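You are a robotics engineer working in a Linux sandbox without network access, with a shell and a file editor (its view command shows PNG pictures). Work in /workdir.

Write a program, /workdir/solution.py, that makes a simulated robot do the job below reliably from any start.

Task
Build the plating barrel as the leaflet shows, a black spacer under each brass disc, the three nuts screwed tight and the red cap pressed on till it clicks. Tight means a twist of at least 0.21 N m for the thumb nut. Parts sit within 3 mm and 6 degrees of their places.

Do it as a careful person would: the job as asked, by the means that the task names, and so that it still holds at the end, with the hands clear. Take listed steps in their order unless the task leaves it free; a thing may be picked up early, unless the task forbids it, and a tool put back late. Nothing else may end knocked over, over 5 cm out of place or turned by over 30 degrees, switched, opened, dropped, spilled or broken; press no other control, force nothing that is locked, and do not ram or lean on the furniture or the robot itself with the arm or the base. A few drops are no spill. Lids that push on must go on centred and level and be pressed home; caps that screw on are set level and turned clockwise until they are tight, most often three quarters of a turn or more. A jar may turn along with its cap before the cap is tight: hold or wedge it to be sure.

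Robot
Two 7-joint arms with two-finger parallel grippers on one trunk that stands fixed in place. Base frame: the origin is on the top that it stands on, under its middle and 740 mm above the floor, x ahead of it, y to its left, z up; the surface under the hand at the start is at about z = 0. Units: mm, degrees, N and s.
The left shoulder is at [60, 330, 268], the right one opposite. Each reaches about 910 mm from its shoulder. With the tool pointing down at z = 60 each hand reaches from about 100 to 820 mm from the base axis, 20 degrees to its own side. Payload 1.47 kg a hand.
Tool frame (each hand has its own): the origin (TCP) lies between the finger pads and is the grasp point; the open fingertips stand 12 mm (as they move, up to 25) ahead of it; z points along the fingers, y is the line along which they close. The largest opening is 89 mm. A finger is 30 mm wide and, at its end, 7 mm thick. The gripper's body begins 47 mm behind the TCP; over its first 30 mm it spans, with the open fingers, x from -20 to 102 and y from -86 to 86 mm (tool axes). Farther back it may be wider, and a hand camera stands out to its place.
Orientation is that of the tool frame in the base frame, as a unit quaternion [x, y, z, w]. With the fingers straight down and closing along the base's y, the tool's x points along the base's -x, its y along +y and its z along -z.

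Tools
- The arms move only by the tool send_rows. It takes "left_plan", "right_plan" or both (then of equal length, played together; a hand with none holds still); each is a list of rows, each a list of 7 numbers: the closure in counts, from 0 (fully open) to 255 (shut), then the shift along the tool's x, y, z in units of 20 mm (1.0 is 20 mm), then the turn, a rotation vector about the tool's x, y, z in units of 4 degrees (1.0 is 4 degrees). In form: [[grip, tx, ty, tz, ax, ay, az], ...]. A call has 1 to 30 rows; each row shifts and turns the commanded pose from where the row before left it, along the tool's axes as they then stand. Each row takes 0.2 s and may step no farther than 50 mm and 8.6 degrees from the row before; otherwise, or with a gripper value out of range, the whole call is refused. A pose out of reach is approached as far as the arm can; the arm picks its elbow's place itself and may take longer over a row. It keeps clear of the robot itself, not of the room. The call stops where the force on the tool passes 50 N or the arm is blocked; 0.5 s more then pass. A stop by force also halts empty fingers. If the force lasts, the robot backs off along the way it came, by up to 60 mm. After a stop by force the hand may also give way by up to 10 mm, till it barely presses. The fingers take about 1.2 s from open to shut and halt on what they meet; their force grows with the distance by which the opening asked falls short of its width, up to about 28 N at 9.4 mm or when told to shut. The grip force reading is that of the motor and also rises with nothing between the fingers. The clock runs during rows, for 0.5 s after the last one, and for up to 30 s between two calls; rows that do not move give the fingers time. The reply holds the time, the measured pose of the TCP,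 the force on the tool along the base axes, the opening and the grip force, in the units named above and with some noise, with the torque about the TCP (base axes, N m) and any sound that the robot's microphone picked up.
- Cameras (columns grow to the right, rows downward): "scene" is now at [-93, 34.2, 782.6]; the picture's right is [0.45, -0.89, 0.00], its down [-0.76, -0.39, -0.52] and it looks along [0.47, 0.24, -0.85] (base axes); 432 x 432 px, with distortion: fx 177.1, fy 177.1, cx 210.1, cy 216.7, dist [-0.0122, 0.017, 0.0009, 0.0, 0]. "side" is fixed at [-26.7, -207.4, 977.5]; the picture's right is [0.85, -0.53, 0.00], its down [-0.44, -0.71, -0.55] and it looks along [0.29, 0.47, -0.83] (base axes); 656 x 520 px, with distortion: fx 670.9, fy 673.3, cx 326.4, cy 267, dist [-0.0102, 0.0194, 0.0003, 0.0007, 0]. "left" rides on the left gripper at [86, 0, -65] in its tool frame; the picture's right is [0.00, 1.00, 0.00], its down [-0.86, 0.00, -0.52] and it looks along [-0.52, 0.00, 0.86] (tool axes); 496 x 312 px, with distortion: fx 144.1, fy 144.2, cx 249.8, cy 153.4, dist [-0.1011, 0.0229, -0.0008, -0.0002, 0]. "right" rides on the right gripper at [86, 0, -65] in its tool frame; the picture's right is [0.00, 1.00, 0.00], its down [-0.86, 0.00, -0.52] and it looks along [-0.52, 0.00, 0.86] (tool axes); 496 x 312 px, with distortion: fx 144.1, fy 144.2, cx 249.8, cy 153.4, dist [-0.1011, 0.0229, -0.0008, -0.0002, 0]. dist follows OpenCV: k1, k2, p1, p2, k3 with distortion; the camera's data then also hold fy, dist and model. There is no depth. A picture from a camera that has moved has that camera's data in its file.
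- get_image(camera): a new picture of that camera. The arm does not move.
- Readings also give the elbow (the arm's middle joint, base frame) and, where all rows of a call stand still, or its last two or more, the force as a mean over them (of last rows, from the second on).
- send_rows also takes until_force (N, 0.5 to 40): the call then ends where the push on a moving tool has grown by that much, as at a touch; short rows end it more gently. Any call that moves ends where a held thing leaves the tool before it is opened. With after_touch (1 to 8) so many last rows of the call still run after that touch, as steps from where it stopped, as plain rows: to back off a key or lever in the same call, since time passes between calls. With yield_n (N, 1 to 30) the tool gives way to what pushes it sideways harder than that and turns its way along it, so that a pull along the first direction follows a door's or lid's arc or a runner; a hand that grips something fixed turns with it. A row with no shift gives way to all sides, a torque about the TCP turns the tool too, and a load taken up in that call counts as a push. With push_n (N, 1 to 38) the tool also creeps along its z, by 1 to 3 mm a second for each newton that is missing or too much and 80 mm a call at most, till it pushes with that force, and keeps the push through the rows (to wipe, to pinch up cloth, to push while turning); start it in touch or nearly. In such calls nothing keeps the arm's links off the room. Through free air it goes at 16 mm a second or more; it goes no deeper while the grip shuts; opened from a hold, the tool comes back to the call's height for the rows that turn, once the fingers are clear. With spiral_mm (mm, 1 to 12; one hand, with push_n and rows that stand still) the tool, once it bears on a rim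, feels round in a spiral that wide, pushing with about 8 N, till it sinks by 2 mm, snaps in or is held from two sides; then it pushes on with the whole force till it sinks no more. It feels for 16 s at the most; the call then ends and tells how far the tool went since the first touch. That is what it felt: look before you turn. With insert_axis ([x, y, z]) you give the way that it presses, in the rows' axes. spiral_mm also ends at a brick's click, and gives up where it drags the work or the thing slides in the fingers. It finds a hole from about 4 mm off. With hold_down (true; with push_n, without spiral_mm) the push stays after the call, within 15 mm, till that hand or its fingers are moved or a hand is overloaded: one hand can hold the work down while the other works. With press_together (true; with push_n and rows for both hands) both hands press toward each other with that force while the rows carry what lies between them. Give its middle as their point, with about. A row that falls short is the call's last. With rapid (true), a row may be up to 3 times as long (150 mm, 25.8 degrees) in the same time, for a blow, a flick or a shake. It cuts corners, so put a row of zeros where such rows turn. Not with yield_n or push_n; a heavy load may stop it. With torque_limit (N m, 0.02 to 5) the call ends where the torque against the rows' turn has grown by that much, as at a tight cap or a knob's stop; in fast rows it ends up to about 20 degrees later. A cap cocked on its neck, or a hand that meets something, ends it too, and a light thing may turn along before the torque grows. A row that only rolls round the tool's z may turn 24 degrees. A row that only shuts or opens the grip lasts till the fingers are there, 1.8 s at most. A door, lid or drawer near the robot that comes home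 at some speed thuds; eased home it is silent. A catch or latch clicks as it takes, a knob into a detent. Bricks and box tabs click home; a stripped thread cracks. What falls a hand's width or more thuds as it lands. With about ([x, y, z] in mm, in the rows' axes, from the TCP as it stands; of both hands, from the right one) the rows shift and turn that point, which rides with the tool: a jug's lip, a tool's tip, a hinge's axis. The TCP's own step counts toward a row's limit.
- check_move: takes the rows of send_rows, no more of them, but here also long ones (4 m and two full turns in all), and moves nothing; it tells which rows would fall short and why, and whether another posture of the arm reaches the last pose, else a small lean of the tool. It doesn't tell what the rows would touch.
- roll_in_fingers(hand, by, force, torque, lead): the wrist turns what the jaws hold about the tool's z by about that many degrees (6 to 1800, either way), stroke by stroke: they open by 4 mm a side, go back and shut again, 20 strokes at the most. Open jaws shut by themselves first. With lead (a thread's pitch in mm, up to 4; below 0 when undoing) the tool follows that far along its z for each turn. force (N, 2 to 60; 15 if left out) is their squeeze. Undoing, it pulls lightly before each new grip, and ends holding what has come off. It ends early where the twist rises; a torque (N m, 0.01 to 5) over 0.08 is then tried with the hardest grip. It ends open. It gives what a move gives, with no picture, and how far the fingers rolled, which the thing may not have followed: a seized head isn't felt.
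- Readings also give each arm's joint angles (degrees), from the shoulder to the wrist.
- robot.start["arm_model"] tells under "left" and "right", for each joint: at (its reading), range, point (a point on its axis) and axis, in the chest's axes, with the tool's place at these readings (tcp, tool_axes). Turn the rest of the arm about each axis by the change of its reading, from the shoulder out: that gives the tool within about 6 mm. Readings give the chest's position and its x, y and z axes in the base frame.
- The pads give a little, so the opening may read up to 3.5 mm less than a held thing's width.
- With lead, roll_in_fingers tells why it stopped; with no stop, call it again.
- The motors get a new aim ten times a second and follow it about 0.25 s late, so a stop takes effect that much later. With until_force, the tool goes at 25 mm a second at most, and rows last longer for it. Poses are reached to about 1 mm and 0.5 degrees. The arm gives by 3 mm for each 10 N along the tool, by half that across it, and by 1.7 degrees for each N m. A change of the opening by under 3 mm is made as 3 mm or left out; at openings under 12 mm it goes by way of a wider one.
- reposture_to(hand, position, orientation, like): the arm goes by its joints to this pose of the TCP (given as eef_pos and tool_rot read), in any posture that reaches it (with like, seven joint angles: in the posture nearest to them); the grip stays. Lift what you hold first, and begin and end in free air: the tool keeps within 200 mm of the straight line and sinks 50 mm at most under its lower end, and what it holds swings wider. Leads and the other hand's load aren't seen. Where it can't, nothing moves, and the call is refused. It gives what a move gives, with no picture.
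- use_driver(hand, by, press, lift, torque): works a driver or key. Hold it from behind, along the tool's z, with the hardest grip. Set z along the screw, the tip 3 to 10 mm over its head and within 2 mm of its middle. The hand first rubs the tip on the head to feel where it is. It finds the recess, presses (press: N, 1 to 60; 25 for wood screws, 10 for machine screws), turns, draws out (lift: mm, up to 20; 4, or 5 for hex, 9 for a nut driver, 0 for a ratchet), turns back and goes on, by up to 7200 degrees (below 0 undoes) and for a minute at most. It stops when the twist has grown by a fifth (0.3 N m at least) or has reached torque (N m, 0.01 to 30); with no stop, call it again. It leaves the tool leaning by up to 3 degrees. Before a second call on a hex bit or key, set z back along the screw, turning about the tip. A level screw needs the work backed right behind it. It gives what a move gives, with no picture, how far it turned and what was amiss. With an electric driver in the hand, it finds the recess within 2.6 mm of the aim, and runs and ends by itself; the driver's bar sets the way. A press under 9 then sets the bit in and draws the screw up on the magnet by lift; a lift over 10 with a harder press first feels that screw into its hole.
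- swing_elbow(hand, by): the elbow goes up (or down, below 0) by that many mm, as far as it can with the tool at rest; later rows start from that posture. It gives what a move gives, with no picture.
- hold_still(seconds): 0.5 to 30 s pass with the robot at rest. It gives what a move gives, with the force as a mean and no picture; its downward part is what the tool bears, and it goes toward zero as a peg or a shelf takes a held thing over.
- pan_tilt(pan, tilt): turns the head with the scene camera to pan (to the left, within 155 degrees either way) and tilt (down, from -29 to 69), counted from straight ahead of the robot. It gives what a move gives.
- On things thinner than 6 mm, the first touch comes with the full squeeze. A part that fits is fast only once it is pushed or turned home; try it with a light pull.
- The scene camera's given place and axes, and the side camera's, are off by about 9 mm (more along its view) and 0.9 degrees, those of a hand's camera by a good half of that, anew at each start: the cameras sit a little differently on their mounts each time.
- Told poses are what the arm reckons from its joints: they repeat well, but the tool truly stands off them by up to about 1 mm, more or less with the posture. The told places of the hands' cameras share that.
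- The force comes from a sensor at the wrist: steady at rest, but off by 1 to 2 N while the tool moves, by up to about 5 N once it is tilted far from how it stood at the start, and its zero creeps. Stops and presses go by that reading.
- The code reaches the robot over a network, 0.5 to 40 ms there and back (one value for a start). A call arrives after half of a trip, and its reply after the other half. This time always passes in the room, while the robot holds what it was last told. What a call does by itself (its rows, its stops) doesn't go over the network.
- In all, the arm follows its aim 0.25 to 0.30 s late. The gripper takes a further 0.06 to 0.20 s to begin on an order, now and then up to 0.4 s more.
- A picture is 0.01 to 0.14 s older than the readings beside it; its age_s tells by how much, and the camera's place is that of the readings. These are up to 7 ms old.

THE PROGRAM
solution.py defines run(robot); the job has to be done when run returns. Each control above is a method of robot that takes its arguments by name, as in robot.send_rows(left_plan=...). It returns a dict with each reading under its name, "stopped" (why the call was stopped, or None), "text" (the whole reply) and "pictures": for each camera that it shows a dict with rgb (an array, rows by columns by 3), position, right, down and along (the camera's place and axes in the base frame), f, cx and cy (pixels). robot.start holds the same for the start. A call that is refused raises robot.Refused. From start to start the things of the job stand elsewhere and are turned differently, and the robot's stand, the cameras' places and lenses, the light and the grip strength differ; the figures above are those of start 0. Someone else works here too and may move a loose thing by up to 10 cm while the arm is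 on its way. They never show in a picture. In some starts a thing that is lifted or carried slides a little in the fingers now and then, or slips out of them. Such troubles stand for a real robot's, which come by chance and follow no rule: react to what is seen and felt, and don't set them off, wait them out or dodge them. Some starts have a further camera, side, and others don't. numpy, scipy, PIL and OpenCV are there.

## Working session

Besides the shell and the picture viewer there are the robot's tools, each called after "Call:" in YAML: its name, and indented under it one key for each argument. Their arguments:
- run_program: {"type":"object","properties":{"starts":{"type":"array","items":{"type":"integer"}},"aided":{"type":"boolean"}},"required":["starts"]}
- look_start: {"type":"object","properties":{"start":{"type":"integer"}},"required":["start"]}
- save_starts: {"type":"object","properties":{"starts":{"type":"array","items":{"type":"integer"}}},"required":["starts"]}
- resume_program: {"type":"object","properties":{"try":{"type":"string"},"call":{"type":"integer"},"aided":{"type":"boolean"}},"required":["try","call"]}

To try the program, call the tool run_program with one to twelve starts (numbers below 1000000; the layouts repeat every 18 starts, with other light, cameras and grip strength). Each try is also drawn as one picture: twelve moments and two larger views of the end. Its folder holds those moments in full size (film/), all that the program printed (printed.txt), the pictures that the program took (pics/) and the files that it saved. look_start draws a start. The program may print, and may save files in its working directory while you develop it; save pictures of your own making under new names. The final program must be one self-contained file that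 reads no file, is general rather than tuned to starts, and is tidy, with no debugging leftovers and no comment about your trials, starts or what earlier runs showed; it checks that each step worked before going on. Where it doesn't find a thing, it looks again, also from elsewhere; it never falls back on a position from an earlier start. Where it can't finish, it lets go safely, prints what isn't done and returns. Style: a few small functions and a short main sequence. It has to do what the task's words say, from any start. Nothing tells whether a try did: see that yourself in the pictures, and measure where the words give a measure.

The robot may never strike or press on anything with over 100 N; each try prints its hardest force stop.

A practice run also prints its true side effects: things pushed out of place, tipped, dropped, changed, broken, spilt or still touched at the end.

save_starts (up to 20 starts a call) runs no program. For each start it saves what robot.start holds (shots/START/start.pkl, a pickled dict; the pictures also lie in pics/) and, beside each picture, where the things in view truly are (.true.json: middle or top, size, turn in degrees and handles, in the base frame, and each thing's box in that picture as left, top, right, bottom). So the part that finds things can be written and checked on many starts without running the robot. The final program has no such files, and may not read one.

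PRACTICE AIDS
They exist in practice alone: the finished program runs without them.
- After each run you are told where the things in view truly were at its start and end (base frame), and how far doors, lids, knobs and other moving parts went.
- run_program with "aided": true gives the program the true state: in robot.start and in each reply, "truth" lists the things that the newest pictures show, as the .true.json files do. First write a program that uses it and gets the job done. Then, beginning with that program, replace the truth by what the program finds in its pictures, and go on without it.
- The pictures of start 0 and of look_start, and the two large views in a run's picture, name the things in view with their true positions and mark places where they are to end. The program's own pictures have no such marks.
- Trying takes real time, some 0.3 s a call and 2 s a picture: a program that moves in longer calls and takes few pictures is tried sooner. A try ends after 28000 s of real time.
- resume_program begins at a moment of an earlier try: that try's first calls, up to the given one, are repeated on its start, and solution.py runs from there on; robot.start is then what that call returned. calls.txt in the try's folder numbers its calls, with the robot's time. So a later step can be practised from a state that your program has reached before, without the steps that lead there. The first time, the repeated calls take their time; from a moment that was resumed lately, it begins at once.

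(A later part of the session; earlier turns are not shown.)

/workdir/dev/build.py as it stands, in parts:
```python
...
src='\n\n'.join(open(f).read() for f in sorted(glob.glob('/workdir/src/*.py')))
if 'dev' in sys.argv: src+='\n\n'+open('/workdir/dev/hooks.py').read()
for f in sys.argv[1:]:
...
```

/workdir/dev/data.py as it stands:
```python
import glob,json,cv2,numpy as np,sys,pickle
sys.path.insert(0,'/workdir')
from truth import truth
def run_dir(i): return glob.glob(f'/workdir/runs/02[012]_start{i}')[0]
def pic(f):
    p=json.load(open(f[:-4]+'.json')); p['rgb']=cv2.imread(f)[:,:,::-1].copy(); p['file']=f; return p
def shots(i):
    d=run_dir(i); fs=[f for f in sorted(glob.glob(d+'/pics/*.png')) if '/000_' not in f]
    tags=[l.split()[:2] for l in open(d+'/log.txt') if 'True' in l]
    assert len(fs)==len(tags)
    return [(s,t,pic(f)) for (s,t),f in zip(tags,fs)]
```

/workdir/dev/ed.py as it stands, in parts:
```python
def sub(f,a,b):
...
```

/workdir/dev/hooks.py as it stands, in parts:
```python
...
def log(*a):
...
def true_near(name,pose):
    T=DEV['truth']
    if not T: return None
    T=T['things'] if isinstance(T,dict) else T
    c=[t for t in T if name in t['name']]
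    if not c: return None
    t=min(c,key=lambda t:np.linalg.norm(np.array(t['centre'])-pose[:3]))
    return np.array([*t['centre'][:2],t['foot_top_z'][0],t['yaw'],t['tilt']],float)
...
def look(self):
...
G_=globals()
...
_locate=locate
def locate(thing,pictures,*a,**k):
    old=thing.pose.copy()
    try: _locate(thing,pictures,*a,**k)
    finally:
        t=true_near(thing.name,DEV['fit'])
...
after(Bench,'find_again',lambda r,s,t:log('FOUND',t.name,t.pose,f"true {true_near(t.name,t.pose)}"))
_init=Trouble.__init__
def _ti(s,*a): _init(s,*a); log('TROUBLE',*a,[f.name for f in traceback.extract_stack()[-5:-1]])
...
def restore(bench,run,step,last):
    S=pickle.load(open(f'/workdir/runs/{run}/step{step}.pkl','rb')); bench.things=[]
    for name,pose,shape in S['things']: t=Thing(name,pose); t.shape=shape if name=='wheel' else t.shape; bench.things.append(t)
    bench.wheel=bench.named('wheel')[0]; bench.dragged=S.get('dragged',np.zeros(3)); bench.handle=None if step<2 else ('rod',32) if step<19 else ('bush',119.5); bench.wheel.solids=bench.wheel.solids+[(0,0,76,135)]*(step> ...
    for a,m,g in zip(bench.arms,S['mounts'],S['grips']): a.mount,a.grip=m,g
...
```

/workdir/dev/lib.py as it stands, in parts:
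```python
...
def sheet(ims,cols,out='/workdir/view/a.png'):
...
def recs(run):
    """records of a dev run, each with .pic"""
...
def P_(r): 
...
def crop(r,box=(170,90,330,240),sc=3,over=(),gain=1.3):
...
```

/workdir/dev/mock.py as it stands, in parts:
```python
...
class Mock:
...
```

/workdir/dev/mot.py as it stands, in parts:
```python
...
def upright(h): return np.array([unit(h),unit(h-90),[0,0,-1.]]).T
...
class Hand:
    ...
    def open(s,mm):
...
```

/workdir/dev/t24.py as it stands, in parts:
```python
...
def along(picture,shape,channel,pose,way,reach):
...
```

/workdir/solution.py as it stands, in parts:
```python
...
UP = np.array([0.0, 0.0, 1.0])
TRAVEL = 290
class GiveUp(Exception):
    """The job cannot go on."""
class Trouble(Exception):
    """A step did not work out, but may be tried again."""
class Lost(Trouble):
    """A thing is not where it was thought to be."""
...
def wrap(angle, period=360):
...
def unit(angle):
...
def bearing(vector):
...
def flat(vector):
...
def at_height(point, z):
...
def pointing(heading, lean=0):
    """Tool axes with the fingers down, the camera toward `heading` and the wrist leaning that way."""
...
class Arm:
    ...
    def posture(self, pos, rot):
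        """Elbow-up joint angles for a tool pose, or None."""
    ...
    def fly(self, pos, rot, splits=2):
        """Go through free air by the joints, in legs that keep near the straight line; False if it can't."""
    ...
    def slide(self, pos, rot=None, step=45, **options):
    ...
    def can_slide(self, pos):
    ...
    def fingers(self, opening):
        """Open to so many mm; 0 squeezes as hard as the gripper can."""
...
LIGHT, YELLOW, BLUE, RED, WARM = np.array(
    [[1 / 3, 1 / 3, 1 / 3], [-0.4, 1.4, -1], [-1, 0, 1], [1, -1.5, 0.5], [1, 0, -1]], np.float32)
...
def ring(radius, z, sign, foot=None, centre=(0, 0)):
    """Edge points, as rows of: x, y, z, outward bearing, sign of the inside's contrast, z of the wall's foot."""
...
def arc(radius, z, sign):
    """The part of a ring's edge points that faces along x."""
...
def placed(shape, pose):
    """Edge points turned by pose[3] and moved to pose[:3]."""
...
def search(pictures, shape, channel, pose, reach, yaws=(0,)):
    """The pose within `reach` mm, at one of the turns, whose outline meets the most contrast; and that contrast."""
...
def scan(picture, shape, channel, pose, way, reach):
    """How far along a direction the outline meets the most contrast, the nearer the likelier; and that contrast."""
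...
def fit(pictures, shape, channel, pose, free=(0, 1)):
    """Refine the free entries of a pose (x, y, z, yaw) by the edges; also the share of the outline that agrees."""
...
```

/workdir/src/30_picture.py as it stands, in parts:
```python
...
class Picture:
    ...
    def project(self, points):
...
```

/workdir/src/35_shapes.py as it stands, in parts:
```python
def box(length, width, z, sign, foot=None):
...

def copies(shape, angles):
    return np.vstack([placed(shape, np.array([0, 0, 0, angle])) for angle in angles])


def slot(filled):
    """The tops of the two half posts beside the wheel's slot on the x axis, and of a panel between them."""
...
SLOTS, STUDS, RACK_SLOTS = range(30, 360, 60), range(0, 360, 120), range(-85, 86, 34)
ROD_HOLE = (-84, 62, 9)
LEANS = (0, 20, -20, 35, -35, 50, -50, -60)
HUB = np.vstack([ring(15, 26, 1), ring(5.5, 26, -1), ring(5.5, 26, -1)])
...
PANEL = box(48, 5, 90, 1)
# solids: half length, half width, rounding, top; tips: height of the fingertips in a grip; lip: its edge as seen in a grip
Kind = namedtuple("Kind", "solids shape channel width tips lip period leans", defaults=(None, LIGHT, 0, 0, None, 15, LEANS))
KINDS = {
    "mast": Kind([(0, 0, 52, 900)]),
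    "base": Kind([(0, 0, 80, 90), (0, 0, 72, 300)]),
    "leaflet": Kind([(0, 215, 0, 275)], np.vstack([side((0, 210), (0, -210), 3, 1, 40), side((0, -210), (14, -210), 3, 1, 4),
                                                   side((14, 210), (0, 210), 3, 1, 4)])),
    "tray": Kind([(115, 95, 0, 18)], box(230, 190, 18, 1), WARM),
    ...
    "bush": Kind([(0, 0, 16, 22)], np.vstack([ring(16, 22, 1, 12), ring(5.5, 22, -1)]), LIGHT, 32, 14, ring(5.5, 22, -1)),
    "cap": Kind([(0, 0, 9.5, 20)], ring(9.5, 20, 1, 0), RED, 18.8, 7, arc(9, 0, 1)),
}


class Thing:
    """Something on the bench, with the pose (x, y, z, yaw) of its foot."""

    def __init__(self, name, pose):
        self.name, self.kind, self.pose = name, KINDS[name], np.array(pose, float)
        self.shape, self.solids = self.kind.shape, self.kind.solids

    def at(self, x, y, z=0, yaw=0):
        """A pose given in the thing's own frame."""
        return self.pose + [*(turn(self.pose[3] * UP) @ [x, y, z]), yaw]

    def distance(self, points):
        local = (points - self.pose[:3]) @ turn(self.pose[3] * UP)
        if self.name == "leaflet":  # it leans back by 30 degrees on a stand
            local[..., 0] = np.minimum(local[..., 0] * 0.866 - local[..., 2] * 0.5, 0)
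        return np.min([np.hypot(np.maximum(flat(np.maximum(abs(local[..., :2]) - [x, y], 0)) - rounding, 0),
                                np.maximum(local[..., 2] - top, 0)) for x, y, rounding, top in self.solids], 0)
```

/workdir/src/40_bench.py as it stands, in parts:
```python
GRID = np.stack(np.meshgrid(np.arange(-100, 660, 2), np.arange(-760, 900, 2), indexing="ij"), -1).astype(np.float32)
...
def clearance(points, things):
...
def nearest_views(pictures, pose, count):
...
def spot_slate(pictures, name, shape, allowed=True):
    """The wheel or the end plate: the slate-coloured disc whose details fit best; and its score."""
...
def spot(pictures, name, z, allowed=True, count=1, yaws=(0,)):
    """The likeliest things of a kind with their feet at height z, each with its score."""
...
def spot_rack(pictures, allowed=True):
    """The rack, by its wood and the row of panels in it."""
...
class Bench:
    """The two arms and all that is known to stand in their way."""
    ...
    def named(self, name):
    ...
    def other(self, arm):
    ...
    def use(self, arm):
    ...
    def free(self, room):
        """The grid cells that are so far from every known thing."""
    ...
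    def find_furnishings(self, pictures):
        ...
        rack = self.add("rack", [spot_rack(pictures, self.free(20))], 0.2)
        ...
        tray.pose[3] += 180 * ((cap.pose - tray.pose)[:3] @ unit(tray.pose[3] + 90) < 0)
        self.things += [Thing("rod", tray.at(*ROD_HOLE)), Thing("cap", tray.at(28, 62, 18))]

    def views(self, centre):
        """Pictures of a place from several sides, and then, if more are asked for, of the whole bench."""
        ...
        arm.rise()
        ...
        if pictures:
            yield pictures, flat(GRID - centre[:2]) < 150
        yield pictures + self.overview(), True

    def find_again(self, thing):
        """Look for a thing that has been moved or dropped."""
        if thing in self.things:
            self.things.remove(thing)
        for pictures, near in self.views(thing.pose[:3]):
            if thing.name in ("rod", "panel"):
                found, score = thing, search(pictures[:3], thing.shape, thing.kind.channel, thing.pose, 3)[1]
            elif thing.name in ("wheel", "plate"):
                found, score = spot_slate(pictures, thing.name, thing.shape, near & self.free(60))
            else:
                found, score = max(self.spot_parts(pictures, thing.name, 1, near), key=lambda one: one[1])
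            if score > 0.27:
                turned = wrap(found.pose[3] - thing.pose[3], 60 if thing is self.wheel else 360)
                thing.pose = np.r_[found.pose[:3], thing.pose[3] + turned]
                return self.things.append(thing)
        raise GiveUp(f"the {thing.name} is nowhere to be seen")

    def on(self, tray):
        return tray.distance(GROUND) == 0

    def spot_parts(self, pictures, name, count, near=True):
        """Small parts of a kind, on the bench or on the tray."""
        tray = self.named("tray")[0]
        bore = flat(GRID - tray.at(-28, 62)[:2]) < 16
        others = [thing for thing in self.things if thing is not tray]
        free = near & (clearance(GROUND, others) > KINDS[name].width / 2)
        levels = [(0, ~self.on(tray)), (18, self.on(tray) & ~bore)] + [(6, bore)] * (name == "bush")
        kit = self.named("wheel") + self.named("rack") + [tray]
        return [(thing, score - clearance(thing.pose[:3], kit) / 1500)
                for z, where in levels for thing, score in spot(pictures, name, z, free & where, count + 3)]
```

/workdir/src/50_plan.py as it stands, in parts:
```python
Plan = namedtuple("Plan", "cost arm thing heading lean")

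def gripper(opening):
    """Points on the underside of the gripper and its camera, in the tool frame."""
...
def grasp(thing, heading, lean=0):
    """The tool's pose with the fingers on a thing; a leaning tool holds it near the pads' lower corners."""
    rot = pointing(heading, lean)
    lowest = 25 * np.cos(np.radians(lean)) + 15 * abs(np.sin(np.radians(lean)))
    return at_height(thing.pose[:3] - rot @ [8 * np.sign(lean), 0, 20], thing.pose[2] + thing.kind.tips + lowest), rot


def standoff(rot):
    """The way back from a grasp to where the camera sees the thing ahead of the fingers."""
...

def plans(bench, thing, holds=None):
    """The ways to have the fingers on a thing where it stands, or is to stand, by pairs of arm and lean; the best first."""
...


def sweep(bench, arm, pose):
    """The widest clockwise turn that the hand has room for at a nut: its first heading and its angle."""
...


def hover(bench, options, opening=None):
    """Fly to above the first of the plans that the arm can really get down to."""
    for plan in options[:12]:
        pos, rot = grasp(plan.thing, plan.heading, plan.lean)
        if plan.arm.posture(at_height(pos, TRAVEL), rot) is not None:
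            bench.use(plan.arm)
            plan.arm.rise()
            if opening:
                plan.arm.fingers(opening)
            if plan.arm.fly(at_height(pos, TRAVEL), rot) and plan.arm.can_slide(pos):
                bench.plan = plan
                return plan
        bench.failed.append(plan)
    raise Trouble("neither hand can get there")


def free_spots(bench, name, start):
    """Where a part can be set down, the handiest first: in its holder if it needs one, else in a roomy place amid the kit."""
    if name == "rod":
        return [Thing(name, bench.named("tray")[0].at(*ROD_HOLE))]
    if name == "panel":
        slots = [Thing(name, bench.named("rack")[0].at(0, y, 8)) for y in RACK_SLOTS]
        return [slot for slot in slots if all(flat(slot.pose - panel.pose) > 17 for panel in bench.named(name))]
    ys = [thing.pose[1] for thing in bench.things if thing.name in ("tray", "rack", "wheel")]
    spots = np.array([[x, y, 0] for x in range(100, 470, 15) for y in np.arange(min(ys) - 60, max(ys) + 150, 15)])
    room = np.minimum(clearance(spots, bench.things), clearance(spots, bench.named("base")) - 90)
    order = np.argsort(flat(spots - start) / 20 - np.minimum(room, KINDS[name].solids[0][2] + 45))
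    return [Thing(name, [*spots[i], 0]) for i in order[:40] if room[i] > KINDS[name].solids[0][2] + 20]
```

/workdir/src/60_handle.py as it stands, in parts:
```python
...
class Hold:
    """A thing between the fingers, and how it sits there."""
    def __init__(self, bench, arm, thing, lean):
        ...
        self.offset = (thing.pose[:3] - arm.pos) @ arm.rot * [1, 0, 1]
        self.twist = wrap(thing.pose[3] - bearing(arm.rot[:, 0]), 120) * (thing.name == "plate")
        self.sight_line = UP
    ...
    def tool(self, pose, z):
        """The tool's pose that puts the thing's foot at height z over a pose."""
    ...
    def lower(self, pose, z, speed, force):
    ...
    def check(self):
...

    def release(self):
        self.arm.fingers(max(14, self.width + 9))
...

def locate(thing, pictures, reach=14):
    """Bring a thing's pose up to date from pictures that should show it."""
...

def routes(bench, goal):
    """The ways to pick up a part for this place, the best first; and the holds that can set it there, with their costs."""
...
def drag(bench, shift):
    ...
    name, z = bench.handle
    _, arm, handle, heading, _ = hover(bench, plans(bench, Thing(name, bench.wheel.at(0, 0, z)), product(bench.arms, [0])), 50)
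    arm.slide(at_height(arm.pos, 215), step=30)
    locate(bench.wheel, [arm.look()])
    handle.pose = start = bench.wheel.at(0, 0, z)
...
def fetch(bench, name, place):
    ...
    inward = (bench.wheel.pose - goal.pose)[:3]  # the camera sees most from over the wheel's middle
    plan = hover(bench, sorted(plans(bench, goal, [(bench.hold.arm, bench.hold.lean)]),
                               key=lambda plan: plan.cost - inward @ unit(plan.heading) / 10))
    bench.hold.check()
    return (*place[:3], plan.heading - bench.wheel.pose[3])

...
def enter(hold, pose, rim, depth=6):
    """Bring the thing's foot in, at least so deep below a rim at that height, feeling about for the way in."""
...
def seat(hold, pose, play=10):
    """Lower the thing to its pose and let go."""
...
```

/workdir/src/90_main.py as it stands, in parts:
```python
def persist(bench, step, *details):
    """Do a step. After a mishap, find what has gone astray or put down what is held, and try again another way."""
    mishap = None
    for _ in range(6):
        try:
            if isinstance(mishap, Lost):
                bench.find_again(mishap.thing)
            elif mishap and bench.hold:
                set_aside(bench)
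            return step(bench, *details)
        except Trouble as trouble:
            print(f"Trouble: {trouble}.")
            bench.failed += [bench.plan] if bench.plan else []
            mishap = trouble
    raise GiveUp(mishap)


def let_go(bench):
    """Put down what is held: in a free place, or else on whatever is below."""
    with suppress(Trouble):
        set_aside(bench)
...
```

View /workdir/view/a.png

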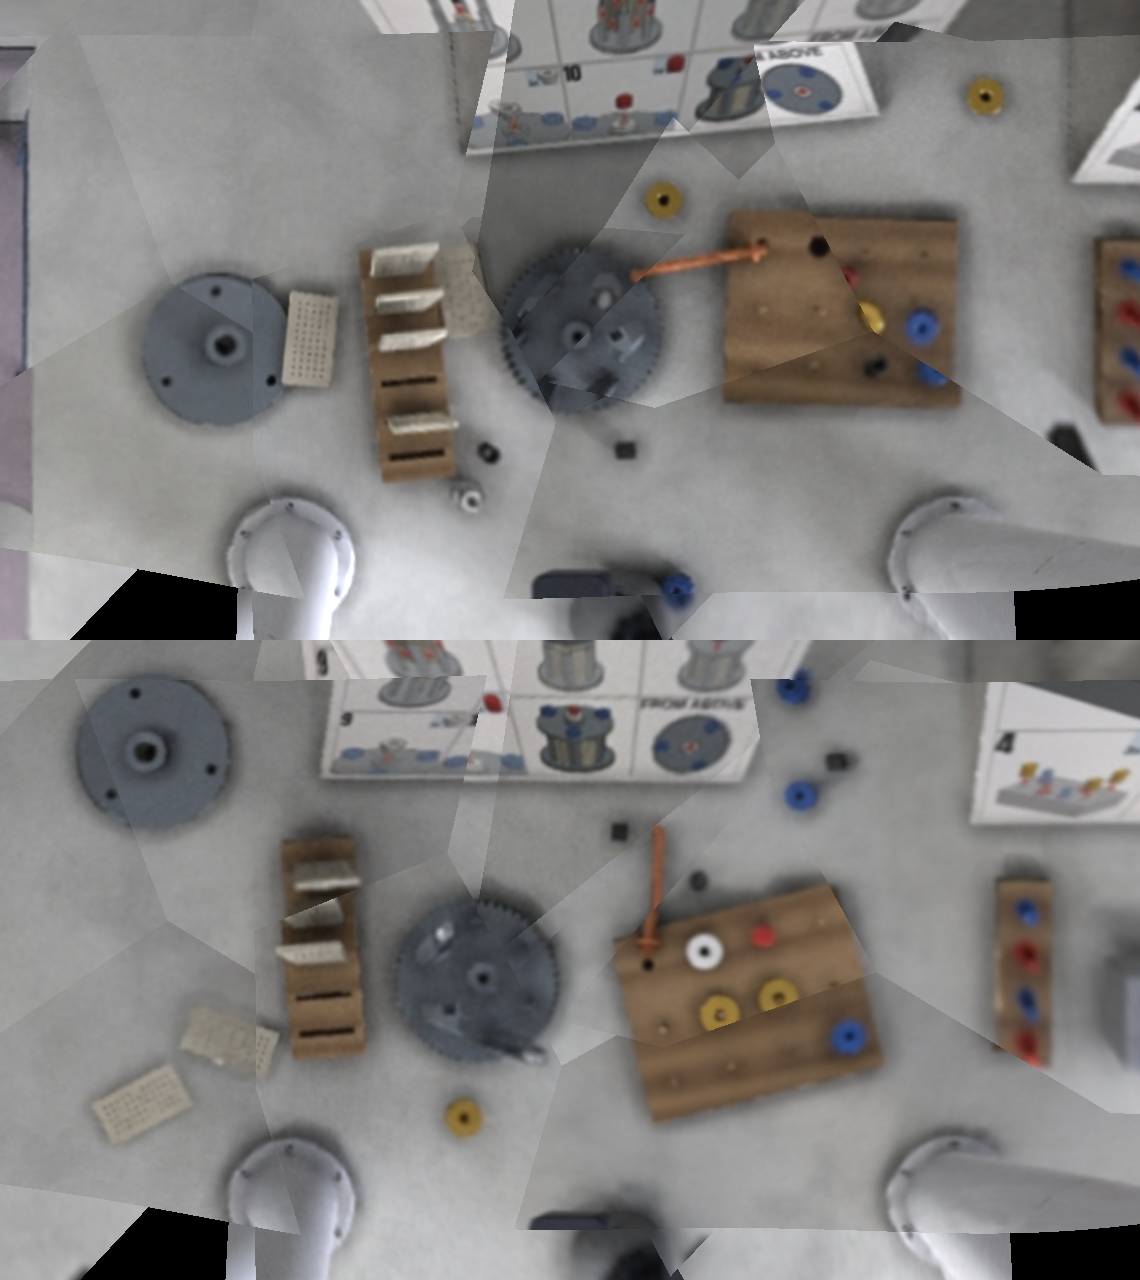

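```bash
cd /workdir && cp -r src /workdir/dev/src_before_recovery && python3 - <<'E'
import sys; sys.path.insert(0,'dev')
from ed import sub
# shapes
sub('src/35_shapes.py','''def copies(''','''def roller(start, end, radius, axis, sign, ends=(0, 180)):
    """Edge points of a cylinder that lies along x with its axis at a height."""
    flanks = [[x, way * radius, axis + radius / 4, 90 * way, sign, axis - radius / 4]
              for way in (-1, 1) for x in np.arange(start + 1.2, end, 2.5)]
    return np.array(flanks + [[start if way else end, y, axis + rise, way, sign, axis - rise]
                              for way in ends for y in np.linspace(-0.8, 0.8, int(0.8 * radius)) * radius
                              for rise in [np.sqrt(radius**2 - y**2)]])


def copies(''')
sub('src/35_shapes.py','LEANS = (0, 20, -20, 35, -35, 50, -50, -60)','LEANS = (0, 20, -20, 35, -35, -50, -60)')
sub('src/35_shapes.py','''Kind = namedtuple("Kind", "solids shape channel width tips lip period leans", defaults=(None, LIGHT, 0, 0, None, 15, LEANS))''',
'''Kind = namedtuple("Kind", "solids shape channel width tips lip period leans turns",
                  defaults=(None, LIGHT, 0, 0, None, 15, LEANS, None))''')
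sub('src/35_shapes.py','''arc(9, 0, 1)),
}
''','''arc(9, 0, 1)),
}


def fallen(name, shape, channel, width, tips, *turns):
    """A part that has fallen over; if it lies, its top is toward x.

    turns: what a quarter turn makes of it, the height of a point of its axis before and after, and the angle."""
    KINDS[name] = Kind([(0, 0, flat(shape).max(), shape[:, 2].max())], shape, channel, width, tips, None,
                       180 if "lying" in name else 15, (0, 20, -20, 35, -35), turns)


fallen("lying panel", box(90, 48, 5, 1, 0), WARM, 48, 0.5, "panel", 2.5, 45, 90)
fallen("lying rod", np.vstack([roller(-65, 66, 5, 9, 1), roller(-55, -52, 12, 12, 1)]), RED, 10, 1, "rod", 8.8, 65, 93.4)
fallen("lying spacer", roller(-8, 8, 9, 9, -1), LIGHT, 18, 2, "spacer", 9, 8, 90)
fallen("lying cap", roller(-10, 10, 9.5, 9.5, 1), RED, 18.8, 2, "cap", 9.5, 10, 90)
fallen("lying nut", np.vstack([roller(-5.5, 5.5, 14.3, 15, 1), roller(-10.5, -5.5, 8, 15, 1, [180])]), BLUE, 29.6, 8, "nut", 15, 10.5, 90)
fallen("lying bush", np.vstack([roller(-5, 5, 16, 16, 1), roller(-17, -5, 9, 16, 1, [180])]), LIGHT, 32, 9, "bush", 16, 17, 90)
fallen("upturned cap", np.vstack([ring(9.5, 20, 1, 0), ring(5, 20, -1)]), RED, 18.8, 4, "lying cap", 10, 9.5, 90)
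fallen("upturned nut", np.vstack([ring(14.3, 11, 1, 0), ring(4, 16, -1)]), BLUE, 29.6, 1, "lying nut", 5.5, 15, 90)
fallen("upturned bush", np.vstack([ring(16, 10, 1, 0), ring(9, 22, 1), ring(5.5, 22, -1)]), LIGHT, 32, 1, "lying bush", 5, 16, 90)


def postures(name):
    return [other for other in KINDS if other.split()[-1] == name.split()[-1]]


def turns_to_try(name):
    return range(0, 360, 4 if KINDS[name].solids[0][2] > 40 else 12) if "lying" in name else (0,)
''')
sub('src/35_shapes.py','''    def __init__(self, name, pose):
        self.name,''','''    def __init__(self, name, pose):
        self.become(name, pose)

    def become(self, name, pose):
        self.name,''')
# bench
s=open('src/40_bench.py').read()
a=s.index('    def find_again('); b=s.index('    def on(')
s=s[:a]+'''    def find_again(self, thing):
        """Look for the wheel, the plate or the rack after it has moved."""
        if thing in self.things:
            self.things.remove(thing)
        for pictures, near in self.views(thing.pose[:3]):
            if thing.name == "rack":
                found, score = spot_rack(pictures, near)
            else:
                found, score = spot_slate(pictures, thing.name, thing.shape, near & self.free(60))
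            if score > 0.2:
                turned = wrap(found.pose[3] - thing.pose[3], 180 if thing.name == "rack" else 60 if thing is self.wheel else 120)
                self.move(thing, np.r_[found.pose[:3], thing.pose[3] + turned])
                return self.things.append(thing)
        raise GiveUp(f"the {thing.name} is nowhere to be seen")

    def move(self, thing, pose):
        """Note a thing's new pose; the rack takes its panels along."""
        panels = self.named("panel") * (thing.name == "rack")
        slots = [(panel.pose - thing.pose)[:3] @ unit(thing.pose[3] + 90) for panel in panels]
        thing.pose = pose
        for panel, y in zip(panels, slots):
            panel.pose = thing.at(0, RACK_SLOTS[np.argmin(abs(y - RACK_SLOTS))], 8)

    def holders(self, name):
        """The vacant places in which the rod or a panel can stand."""
        if name == "rod":
            return [Thing(name, self.rod_hole)]
        slots = [Thing(name, self.named("rack")[0].at(0, y, 8)) for y in RACK_SLOTS]
        return [slot for slot in slots if all(flat(slot.pose - panel.pose) > 17 for panel in self.named(name))]

'''+s[b:]
open('src/40_bench.py','w').write(s)
sub('src/40_bench.py','flat(GRID - centre[:2]) < 150','flat(GRID - centre[:2]) < 200')
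sub('src/40_bench.py','''        tray = self.named("tray")[0]
        bore =''','''        if name in ("rod", "panel"):
            return [(one, search(nearest_views(pictures, one.pose, 3), one.shape, one.kind.channel, one.pose, 3)[1])
                    for one in self.holders(name)]
        tray = self.named("tray")[0]
        bore =''')
sub('src/40_bench.py','> KINDS[name].width / 2)','> (5 if KINDS[name].turns else KINDS[name].width / 2))')
sub('src/40_bench.py','''        return [(thing, score - clearance(thing.pose[:3], kit) / 1500)
                for z, where in levels for thing, score in spot(pictures, name, z, free & where, count + 3)]''','''        return [(thing, score - clearance(thing.pose[:3], kit) / 1500) for z, where in levels
                for thing, score in spot(pictures, name, z, free & where, count + 3, turns_to_try(name))]''')
sub('src/40_bench.py','''        self.things += [Thing("rod", tray.at(*ROD_HOLE)), Thing("cap", tray.at(28, 62, 18))]
''','''        self.things += [Thing("rod", tray.at(-84, 62, 9)), Thing("cap", tray.at(28, 62, 18))]
        self.rod_hole = self.things[-2].pose
''')
sub('src/35_shapes.py','ROD_HOLE = (-84, 62, 9)\n','')
# plan
sub('src/50_plan.py','"cost arm thing heading lean"','"cost arm thing heading lean pos rot"')
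sub('src/50_plan.py','''    """The tool's pose with the fingers on a thing; a leaning tool holds it near the pads' lower corners."""
    rot = pointing(heading, lean)
''','''    """The tool's pose with the fingers on a thing; a leaning tool holds it near the pads' lower corners."""
    rot = pointing(heading, lean)
    point = thing.pose[:3] + 37 * np.sign(lean) * unit(heading) * (thing.name == "lying panel")
''')
sub('src/50_plan.py','at_height(thing.pose[:3] - rot @','at_height(point - rot @')
s=open('src/50_plan.py').read()
a=s.index('def plans('); b=s.index('def sweep(')
s=s[:a]+'''def plans(bench, thing, holds=None, held=None):
    """The ways to take a thing, or to set the held one in its place, by pairs of arm and lean; the best first."""
    width, twist = (held.width, held.twist) if held else (thing.kind.width, 0)
    holds = [(held.arm, held.lean)] if held else holds or product(bench.arms, thing.kind.leans)
    body, found = gripper(width + 14), []
    near = [other for other in bench.things if 0.5 < other.distance(thing.pose[:3]) < 300]
    for (arm, lean), heading in product(holds, thing.pose[3] - twist + np.arange(0, 360, thing.kind.period)):
        pos, rot = held.tool([*thing.pose[:3], heading + twist], thing.pose[2]) if held else grasp(thing, heading, lean)
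        wrist, points = pos - 247 * rot[:, 2] - arm.shoulder, pos + body @ rot.T
        roll, span = wrap(heading - bearing(wrist)), np.hypot(flat(wrist) - 76, wrist[2])
        if span > 108 and flat(wrist) < 660 and abs(roll) < (170 if lean else 155):
            points = np.vstack([points, points + standoff(rot)]) if lean < 0 and not held else points
            room = min(clearance(points, near).min(), flat(points - bench.other(arm).shoulder).min() - 127)
            cost = (abs(roll) / 60 + max(0, 135 - span) / 6 + max(0, flat(wrist) - 540) / 40 + abs(lean) / 15
                    + max(0, 14 - room) / 2 + (arm is not bench.working))
            cost += 5 * sum((plan.arm, plan.lean) == (arm, lean) and abs(wrap(plan.heading - heading)) < 35
                            and flat(plan.thing.pose - thing.pose) < 15 for plan in bench.failed)
            if room > 2:
                found.append(Plan(cost, arm, thing, heading, lean, pos, rot))
    return sorted(found, key=lambda plan: plan.cost)


'''+s[b:]
a=s.index('def hover(')
s=s[:a]+'''def hover(bench, options, opening=None):
    """Fly to above the first of the plans that the arm can really get down to."""
    for plan in options[:12]:
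        above = at_height(plan.pos, TRAVEL)
        if plan.arm.posture(above, plan.rot) is not None:
            bench.use(plan.arm)
            plan.arm.rise()
            if opening:
                plan.arm.fingers(opening)
            if plan.arm.fly(above, plan.rot) and plan.arm.can_slide(plan.pos):
                bench.plan = plan
                return plan
        bench.failed.append(plan)
    raise Trouble("neither hand can get there")


def approach(bench, options):
    """Bring an open hand to just short of a thing; gives the plan that it took."""
    plan = hover(bench, options, options and options[0].thing.kind.width + 14)
    if plan.lean < 0:
        plan.arm.slide(plan.pos + 90 * UP, step=30)
    plan.arm.slide(plan.pos + standoff(plan.rot), step=30)
    return plan


def free_spots(bench, name, start):
    """Where a part can be set down, the handiest first: in its holder if it needs one, else in a roomy place amid the kit."""
    if name in ("rod", "panel"):
        return bench.holders(name)
    ys, radius = [thing.pose[1] for thing in bench.things if thing.name in ("tray", "rack", "wheel")], KINDS[name].solids[0][2]
    spots = np.array([[x, y, 0] for x in range(100, 470, 15) for y in np.arange(min(ys) - 60, max(ys) + 300, 15)])
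    room = np.minimum(clearance(spots, bench.things), clearance(spots, bench.named("base")) - 80)
    order = np.argsort(flat(spots - start) / 20 - np.minimum(room, radius + 55))
    return [Thing(name, [*spots[i], 45 * (i % 4)]) for i in order[:60] if room[i] > radius + 12]
'''
open('src/50_plan.py','w').write(s)
# handle
sub('src/60_handle.py','''wrap(thing.pose[3] - bearing(arm.rot[:, 0]), 120) * (thing.name == "plate")''','''wrap(thing.pose[3] - bearing(arm.rot[:, 0]), thing.kind.period) * (thing.name == "plate")''')
sub('src/60_handle.py','''    def release(self):''','''    def quarter_turn(self):
        """From now on carry a fallen part with the tool leaning the other way, which turns the part toward upright."""
        name, before, after, angle = self.thing.kind.turns
        middle = self.offset + before * pointing(0, self.lean)[2]
        self.twist = 90 if name == "panel" else 180 * (self.lean < 0)
        self.lean -= angle * np.sign(self.lean)
        up = pointing(0, self.lean)[2]
        corner = min(up @ [x, 0, 25] for x in (-15, 15))
        self.offset = middle - up * max(after, middle @ up - corner + 1)
        self.thing.become(name, self.thing.pose)

    def release(self):''')
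s=open('src/60_handle.py').read()
a=s.index('def locate('); b=s.index('def routes(')
s=s[:a]+'''def locate(bench, thing, pictures, reach=14):
    """Bring a thing's pose up to date from pictures that should show it."""
    turning = thing.kind.period > 15
    pose = search(pictures, thing.shape, thing.kind.channel, thing.pose, reach, (-4, -2, 0, 2, 4) if turning else (0,))[0]
    pose, support = fit(pictures, thing.shape, thing.kind.channel, pose, (0, 1, 3) if turning else (0, 1))
    if support < 0.2:
        raise Lost(thing)
    bench.move(thing, pose)


def locate_panel(bench, panel, picture):
    """Seen edge on, a panel's ends are unclear: its place along the slot is taken from the rack."""
    rack = bench.named("rack")[0]
    rack.shape = box(70, 216, 30, 1, 0)
    locate(bench, rack, [picture], 10)
    shift, score = scan(picture, PANEL, LIGHT, panel.pose, unit(panel.pose[3] + 90), 4)
    if score < 0.04:
        raise Lost(panel)
    panel.pose = panel.at(0, shift)


def pick(bench, options):
    _, arm, thing, heading, lean, *_ = approach(bench, options)
    turned, fell = thing.pose[3], bool(thing.kind.turns)
    if thing.name == "panel":
        locate_panel(bench, thing, arm.look())
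    elif not fell:
        locate(bench, thing, [arm.look()])
    if thing.name == "rod":
        bench.rod_hole = thing.pose
    pos, rot = grasp(thing, heading + thing.pose[3] - turned, lean)
    arm.slide(pos + 30 * UP, rot, step=10)
    if arm.lower(pos, 10 if fell else 25) or fell:
        arm.fingers(0)
        if arm.opening > 3 if fell else abs(arm.opening - thing.kind.width) < 2:
            hold = Hold(bench, arm, thing, lean)
            arm.slide(arm.pos + 30 * UP, step=8)
            arm.rise()
            return hold.check()
        arm.fingers(thing.kind.width + 14)
    arm.slide(arm.pos + 30 * UP, step=10)
    raise Lost(thing)


def set_aside(bench, holds=None):
    """Put the held part down where it can be taken again with one of these holds."""
    hold, name = bench.hold, bench.hold.thing.name
    plan = hover(bench, [plan for spot in free_spots(bench, name, hold.arm.pos) for plan in plans(bench, spot, held=hold)[:2]
                         if plans(bench, spot, holds)])
    hold.check()
    hold.thing.pose = pose = np.r_[plan.thing.pose[:3], plan.heading + hold.twist]
    if name in ("rod", "panel"):
        seat(hold, enter(hold, pose, 18 if name == "rod" else 30))
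    else:
        hold.arm.slide(*hold.tool(pose, 30), step=20)
        seat(hold, pose, 30)
    bench.things.append(hold.thing)


'''+s[b:]
s=s.replace('locate(bench.wheel, [','locate(bench, bench.wheel, [').replace('_, arm, handle, heading, _ = hover','_, arm, handle, heading, *_ = hover')
open('src/60_handle.py','w').write(s)
sub('src/60_handle.py','''    plan = hover(bench, sorted(plans(bench, goal, [(bench.hold.arm, bench.hold.lean)]),
                               key=lambda plan: plan.cost - inward @ unit(plan.heading) / 10))
    bench.hold.check()
    return (*place[:3], plan.heading - bench.wheel.pose[3])''','''    plan = hover(bench, sorted(plans(bench, goal, held=bench.hold), key=lambda plan: plan.cost - inward @ unit(plan.heading) / 10))
    bench.hold.check()
    return (*place[:3], plan.heading + bench.hold.twist - bench.wheel.pose[3])''')
sub('src/70_steps.py','locate(bench.wheel, [','locate(bench, bench.wheel, [')
open('src/65_recover.py','w').write('''TURNING = (40, -50)


def close_views(bench, thing):
    pictures = []
    for lean in (-35, 0, 20):
        with suppress(Trouble):
            pictures.append(approach(bench, plans(bench, thing, product(bench.arms, [lean]))).arm.look())
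    return pictures


def judge(pictures, suspect):
    """The posture that explains the most of a part's edges, with its pose and its score."""
    found = []
    for name in [suspect.name] if suspect.name.endswith(("rod", "panel")) else postures(suspect.name):
        kind = KINDS[name]
        pose, score = search(pictures, kind.shape, kind.channel, suspect.pose, 8, turns_to_try(name))
        found.append(((score - 0.2) * len(kind.shape), name, pose, score))
    return max(found, key=lambda one: one[0])[1:]


def seek(bench, thing):
    """Find a part that has been moved or dropped, and see how it lies."""
    if thing in bench.things:
        bench.things.remove(thing)
    for pictures, near in bench.views(thing.pose[:3]):
        suspects = sorted((one for name in postures(thing.name) for one in bench.spot_parts(pictures, name, 1, near)),
                          key=lambda one: -one[1])
        for _ in range(2):
            suspect, score = suspects[0]
            name, pose, score = judge(close_views(bench, suspect) or nearest_views(pictures, suspect.pose, 3), suspect)
            if score > 0.3:
                thing.become(name, pose)
                return bench.things.append(thing)
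            suspects = [one for one in suspects if flat(one[0].pose - suspect.pose) > 20]
    raise GiveUp(f"the {thing.name} is nowhere to be seen")


def recover(bench, thing):
    """Find a thing again. A part that has fallen over is brought into the open and stood up, a quarter turn at a time."""
    if thing.name in ("wheel", "plate", "rack"):
        return bench.find_again(thing)
    for _ in range(8):
        seek(bench, thing)
        if not thing.kind.turns:
            return
        holds, either_end = list(product(bench.arms, TURNING)), thing.name.endswith(("spacer", "panel")) or "upturned" in thing.name
        options = [plan for plan in plans(bench, thing, holds) if either_end or plan.lean * unit(plan.heading - thing.pose[3])[0] > 0]
        level = clearance(placed(thing.shape, thing.pose)[:, :3] * [1, 1, 0], bench.things[:-1]).min() > 0
        pick(bench, options if options and level else plans(bench, thing))
        if bench.hold.lean in TURNING:
            bench.hold.quarter_turn()
        set_aside(bench, holds if thing.kind.turns else None)
    raise GiveUp(f"the {thing.name} cannot be stood up")
''')
s=open('src/90_main.py').read()
b=s.index('def let_go(')
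s='''def persist(bench, step, *details):
    """Do a step. After a mishap, put down what is held or find what has gone astray, and try again another way."""
    mishap, astray = None, []
    for _ in range(8):
        try:
            if mishap and bench.hold and bench.wheel not in astray:
                set_aside(bench)
            while astray:
                recover(bench, astray[-1])
                astray.pop()
            return step(bench, *details)
        except Trouble as trouble:
            print(f"Trouble: {trouble}.")
            mishap = trouble
            bench.failed += [bench.plan] if bench.plan else []
            astray += [trouble.thing] if isinstance(trouble, Lost) and trouble.thing not in astray else []
    raise GiveUp(mishap)


'''+s[b:]
open('src/90_main.py','w').write(s)
sub('dev/hooks.py','def locate(thing,pictures,*a,**k):','def locate(bench,thing,pictures,*a,**k):')
sub('dev/hooks.py','_locate(thing,pictures,*a,**k)','_locate(bench,thing,pictures,*a,**k)')
sub('dev/hooks.py',"if name in t['name']]","if name.split()[-1] in t['name']]")
sub('dev/hooks.py',"_init=Trouble.__init__","after(G_,'judge',lambda r,ps,s:log('JUDGE',s.name,s.pose.astype(int),f'pics{[p.n for p in ps]} ->',r[0],r[1],f'{r[2]:.2f}','true',true_near(r[0],r[1])))\n_init=Trouble.__init__")
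sub('dev/hooks.py',"bench.dragged=S.get(","bench.rod_hole=bench.named('tray')[0].at(-84,62,9); bench.dragged=S.get(")
E
python3 dev/build.py dev && python3 -m py_compile solution.py; cd dev; cat > t39.py <<'E'
from lib import *
from mock import Mock
for run,i in (('034_start4',4),('034_start8',8)):
    R=recs(run); ps=[P_(r) for r in R[-10:]]
    b=Bench(Mock(i)); b.things=[Thing(n,p) for n,p in R[-1].things]; b.wheel=b.named('wheel')[0]; b.rod_hole=b.named('tray')[0].at(-84,62,9)
    b.things.append(Thing('plate',{4:(269,403,0,0),8:(507,466,0,0)}[i]))
    T=[t for r in R[-10:] for t in r.truth]
    print(run,[t.name for t in b.things])
    for part in ('panel','rod','spacer','bush','nut','cap'):
        t0=time.time(); F=sorted((o for n in postures(part) for o in b.spot_parts(ps,n,1)),key=lambda o:-o[1])
        print(part,f"{time.time()-t0:.1f}s true",sorted({(*map(int,t['centre']),t['tilt']) for t in T if part in t['name']}))
        for th,s in F[:7]: print(f"    {th.name:14s}{th.pose.astype(int)} {s:.2f}")
E
python3 t39.py
```

```text
034_start4 ['mast', 'base', 'base', 'wheel', 'tray', 'rack', 'panel', 'panel', 'panel', 'leaflet', 'leaflet', 'disc', 'disc', 'plate']
panel 5.2s true [(208, 212, 53, 3), (276, 220, 53, 4), (279, 310, 9, 90), (308, 223, 53, 0), (330, 160, 3, 90), (342, 227, 53, 0)]
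    lying panel   [ 360 -310   18    0] 0.41
    lying panel   [ 382 -156   18   92] 0.41
    lying panel   [ 290 -270   18   40] 0.38
    lying panel   [ 242 -146   18   88] 0.38
    panel         [206 212   8  96] 0.28
    lying panel   [ 340 -500    0    4] 0.26
    lying panel   [390 -44   0  12] 0.24
rod 5.9s true [(357, -75, 26, 94)]
    lying rod     [ 362 -104   18  280] 0.29
    lying rod     [354 -72   0 280] 0.23
    lying rod     [ 314 -274   18  228] 0.22
    rod           [ 372 -134    9  270] 0.14
    lying rod     [ 392 -202   18   36] 0.14
    lying rod     [ 220 -318   18  172] 0.07
    lying rod     [466 -10   0 192] 0.02
spacer 2.0s true [(168, 134, 8, 0), (169, -6, 9, 90), (246, -247, 26, 0)]
    spacer        [168 134   0   0] 0.74
    spacer        [170  -8   0   0] 0.73
    spacer        [ 246 -246   18    0] 0.71
    lying spacer  [168 134   0 228] 0.70
    lying spacer  [ 246 -246   18  204] 0.70
    lying spacer  [170  -6   0  96] 0.67
    spacer        [ 350 -228   18    0] 0.53
bush 3.7s true [(126, 154, 11, 180)]
    bush          [ 244 -302   18    0] 0.36
    lying bush    [ 362 -108   18   12] 0.34
    bush          [ 306 -306   18    0] 0.27
    bush          [312 316   0   0] 0.24
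    lying bush    [ 298 -302   18  312] 0.21
    lying bush    [ 268 -234   18  156] 0.20
    upturned bush [312 316   0   0] 0.20
nut 3.4s true []
    upturned nut  [ 244 -302   18    0] 0.62
    nut           [ 246 -300   18    0] 0.61
    lying nut     [ 304 -308   18   36] 0.61
    lying nut     [ 242 -306   18   36] 0.61
    nut           [ 308 -302   18    0] 0.59
    upturned nut  [ 308 -304   18    0] 0.58
    lying nut     [ 356 -510    0  324] 0.40
cap 3.2s true []
    cap           [ 350 -234   18    0] 0.81
    lying cap     [ 350 -234   18  288] 0.73
    cap           [ 366 -132   18    0] 0.39
    lying cap     [ 366 -130   18   48] 0.38
    cap           [ 312 -510    0    0] 0.35
    lying cap     [ 314 -512    0  336] 0.30
    upturned cap  [ 354 -230   18    0] 0.30
034_start8 ['mast', 'base', 'base', 'wheel', 'tray', 'rack', 'panel', 'panel', 'panel', 'panel', 'leaflet', 'leaflet', 'disc', 'plate']
panel 5.1s true [(156, 478, 3, 90), (220, 390, 3, 90), (298, 295, 53, 0), (332, 298, 53, 0), (366, 301, 53, 0), (400, 303, 53, 0)]
    lying panel   [ 342 -174   18  100] 0.43
    lying panel   [ 254 -128   18  108] 0.40
    lying panel   [174 -76  18 104] 0.33
    lying panel   [286 -26  18  16] 0.32
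    lying panel   [ 340 -404    0    0] 0.25
    lying panel   [162 142   0 140] 0.22
    lying panel   [ 260 -402    0    4] 0.18
rod 5.6s true [(370, -34, 19, 102)]
    lying rod     [372 -34   0 176] 0.26
    lying rod     [330 -32  18 176] 0.21
    lying rod     [ 272 -128   18  168] 0.20
    lying rod     [ 360 -178   18  312] 0.15
    lying rod     [ 260 -232   18   12] 0.09
    lying rod     [ 264 -408    0  180] 0.07
    rod           [296 -26   9 285] 0.01
spacer 2.0s true [(378, -78, 8, 180), (428, 1, 9, 90), (499, -217, 9, 90)]
    spacer        [378 -78   0   0] 0.82
    spacer        [428   2   0   0] 0.79
    lying spacer  [378 -78   0 312] 0.74
    spacer        [ 500 -218    0    0] 0.74
    lying spacer  [428   2   0 168] 0.72
    lying spacer  [ 500 -218    0  348] 0.70
    spacer        [296 -30  18   0] 0.52
bush 3.7s true [(309, -83, 17, 0)]
    bush          [308 -84   6   0] 0.82
    bush          [254 -96  18   0] 0.46
    bush          [ 268 -150   18    0] 0.45
    bush          [ 216 -222   18    0] 0.34
    lying bush    [320 -94  18   0] 0.30
    upturned bush [250 -96  18   0] 0.29
    upturned bush [ 266 -152   18    0] 0.28
nut 3.3s true []
    lying nut     [ 216 -218   18  324] 0.61
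    lying nut     [ 466 -182    0  216] 0.56
    nut           [ 220 -222   18    0] 0.56
    upturned nut  [ 218 -224   18    0] 0.55
    lying nut     [ 566 -174    0  216] 0.46
    upturned nut  [ 466 -184    0    0] 0.44
    nut           [ 466 -182    0    0] 0.43
cap 3.2s true []
    cap           [ 324 -138   18    0] 0.84
    lying cap     [ 324 -138   18   48] 0.74
    cap           [ 316 -408    0    0] 0.39
    cap           [ 232 -408    0    0] 0.37
    cap           [316 -32  18   0] 0.34
    lying cap     [318 -32  18 312] 0.33
    lying cap     [ 316 -408    0  312] 0.33
```

```bash
cd /workdir/dev && cat > t40.py <<'E'
from lib import *
def around(r,pt,h=24,sc=5,over=()):
    p=P_(r); c=p.project(np.array(pt,float)).astype(int); 
    return crop(r,(max(c[0]-h,0),max(c[1]-h,0),c[0]+h,c[1]+h),sc,over,1.2)
if __name__=='__main__':
  ims=[]
  for run,pt,h,sc in (('034_start4',(126,154,11),16,7),('034_start4',(169,-6,9),16,7),('034_start4',(330,160,3),38,3),('034_start8',(220,390,3),38,3),('034_start8',(370,-34,19),38,3)):
    R=recs(run)[-10:]; R=sorted(R,key=lambda r:flat(P_(r).project(np.array(pt,float))-[248,95]))[:4]
    ims+=[around(r,pt,h,sc) for r in R]
    for r in R[:3]:
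        p=P_(r); c=p.project(np.array(pt,float)).astype(int); v=np.log(p.colours[c[1]-1:c[1]+2,c[0]-1:c[0]+2]).mean((0,1)); print(run,pt,f"L {v.mean():.2f} R-B {v[0]-v[2]:.2f} G-B {v[1]-v[2]:.2f}")
  sheet(ims,4)
E
python3 t40.py
```

```text
034_start4 (126, 154, 11) L -0.11 R-B -0.02 G-B -0.02
034_start4 (126, 154, 11) L -0.57 R-B 0.02 G-B 0.01
034_start4 (126, 154, 11) L -0.02 R-B 0.10 G-B 0.07
034_start4 (169, -6, 9) L -1.25 R-B -0.06 G-B -0.06
034_start4 (169, -6, 9) L -1.58 R-B 0.00 G-B 0.01
034_start4 (169, -6, 9) L -1.59 R-B -0.04 G-B -0.03
034_start4 (330, 160, 3) L -0.24 R-B 0.15 G-B 0.09
034_start4 (330, 160, 3) L -0.26 R-B 0.15 G-B 0.10
034_start4 (330, 160, 3) L -0.27 R-B 0.14 G-B 0.08
034_start8 (220, 390, 3) L -0.18 R-B 0.12 G-B 0.08
034_start8 (220, 390, 3) L 0.07 R-B 0.11 G-B 0.08
034_start8 (220, 390, 3) L -0.07 R-B 0.13 G-B 0.09
034_start8 (370, -34, 19) L -0.68 R-B 0.74 G-B 0.32
034_start8 (370, -34, 19) L -0.56 R-B 0.61 G-B 0.24
034_start8 (370, -34, 19) L -0.51 R-B 0.70 G-B 0.29
```

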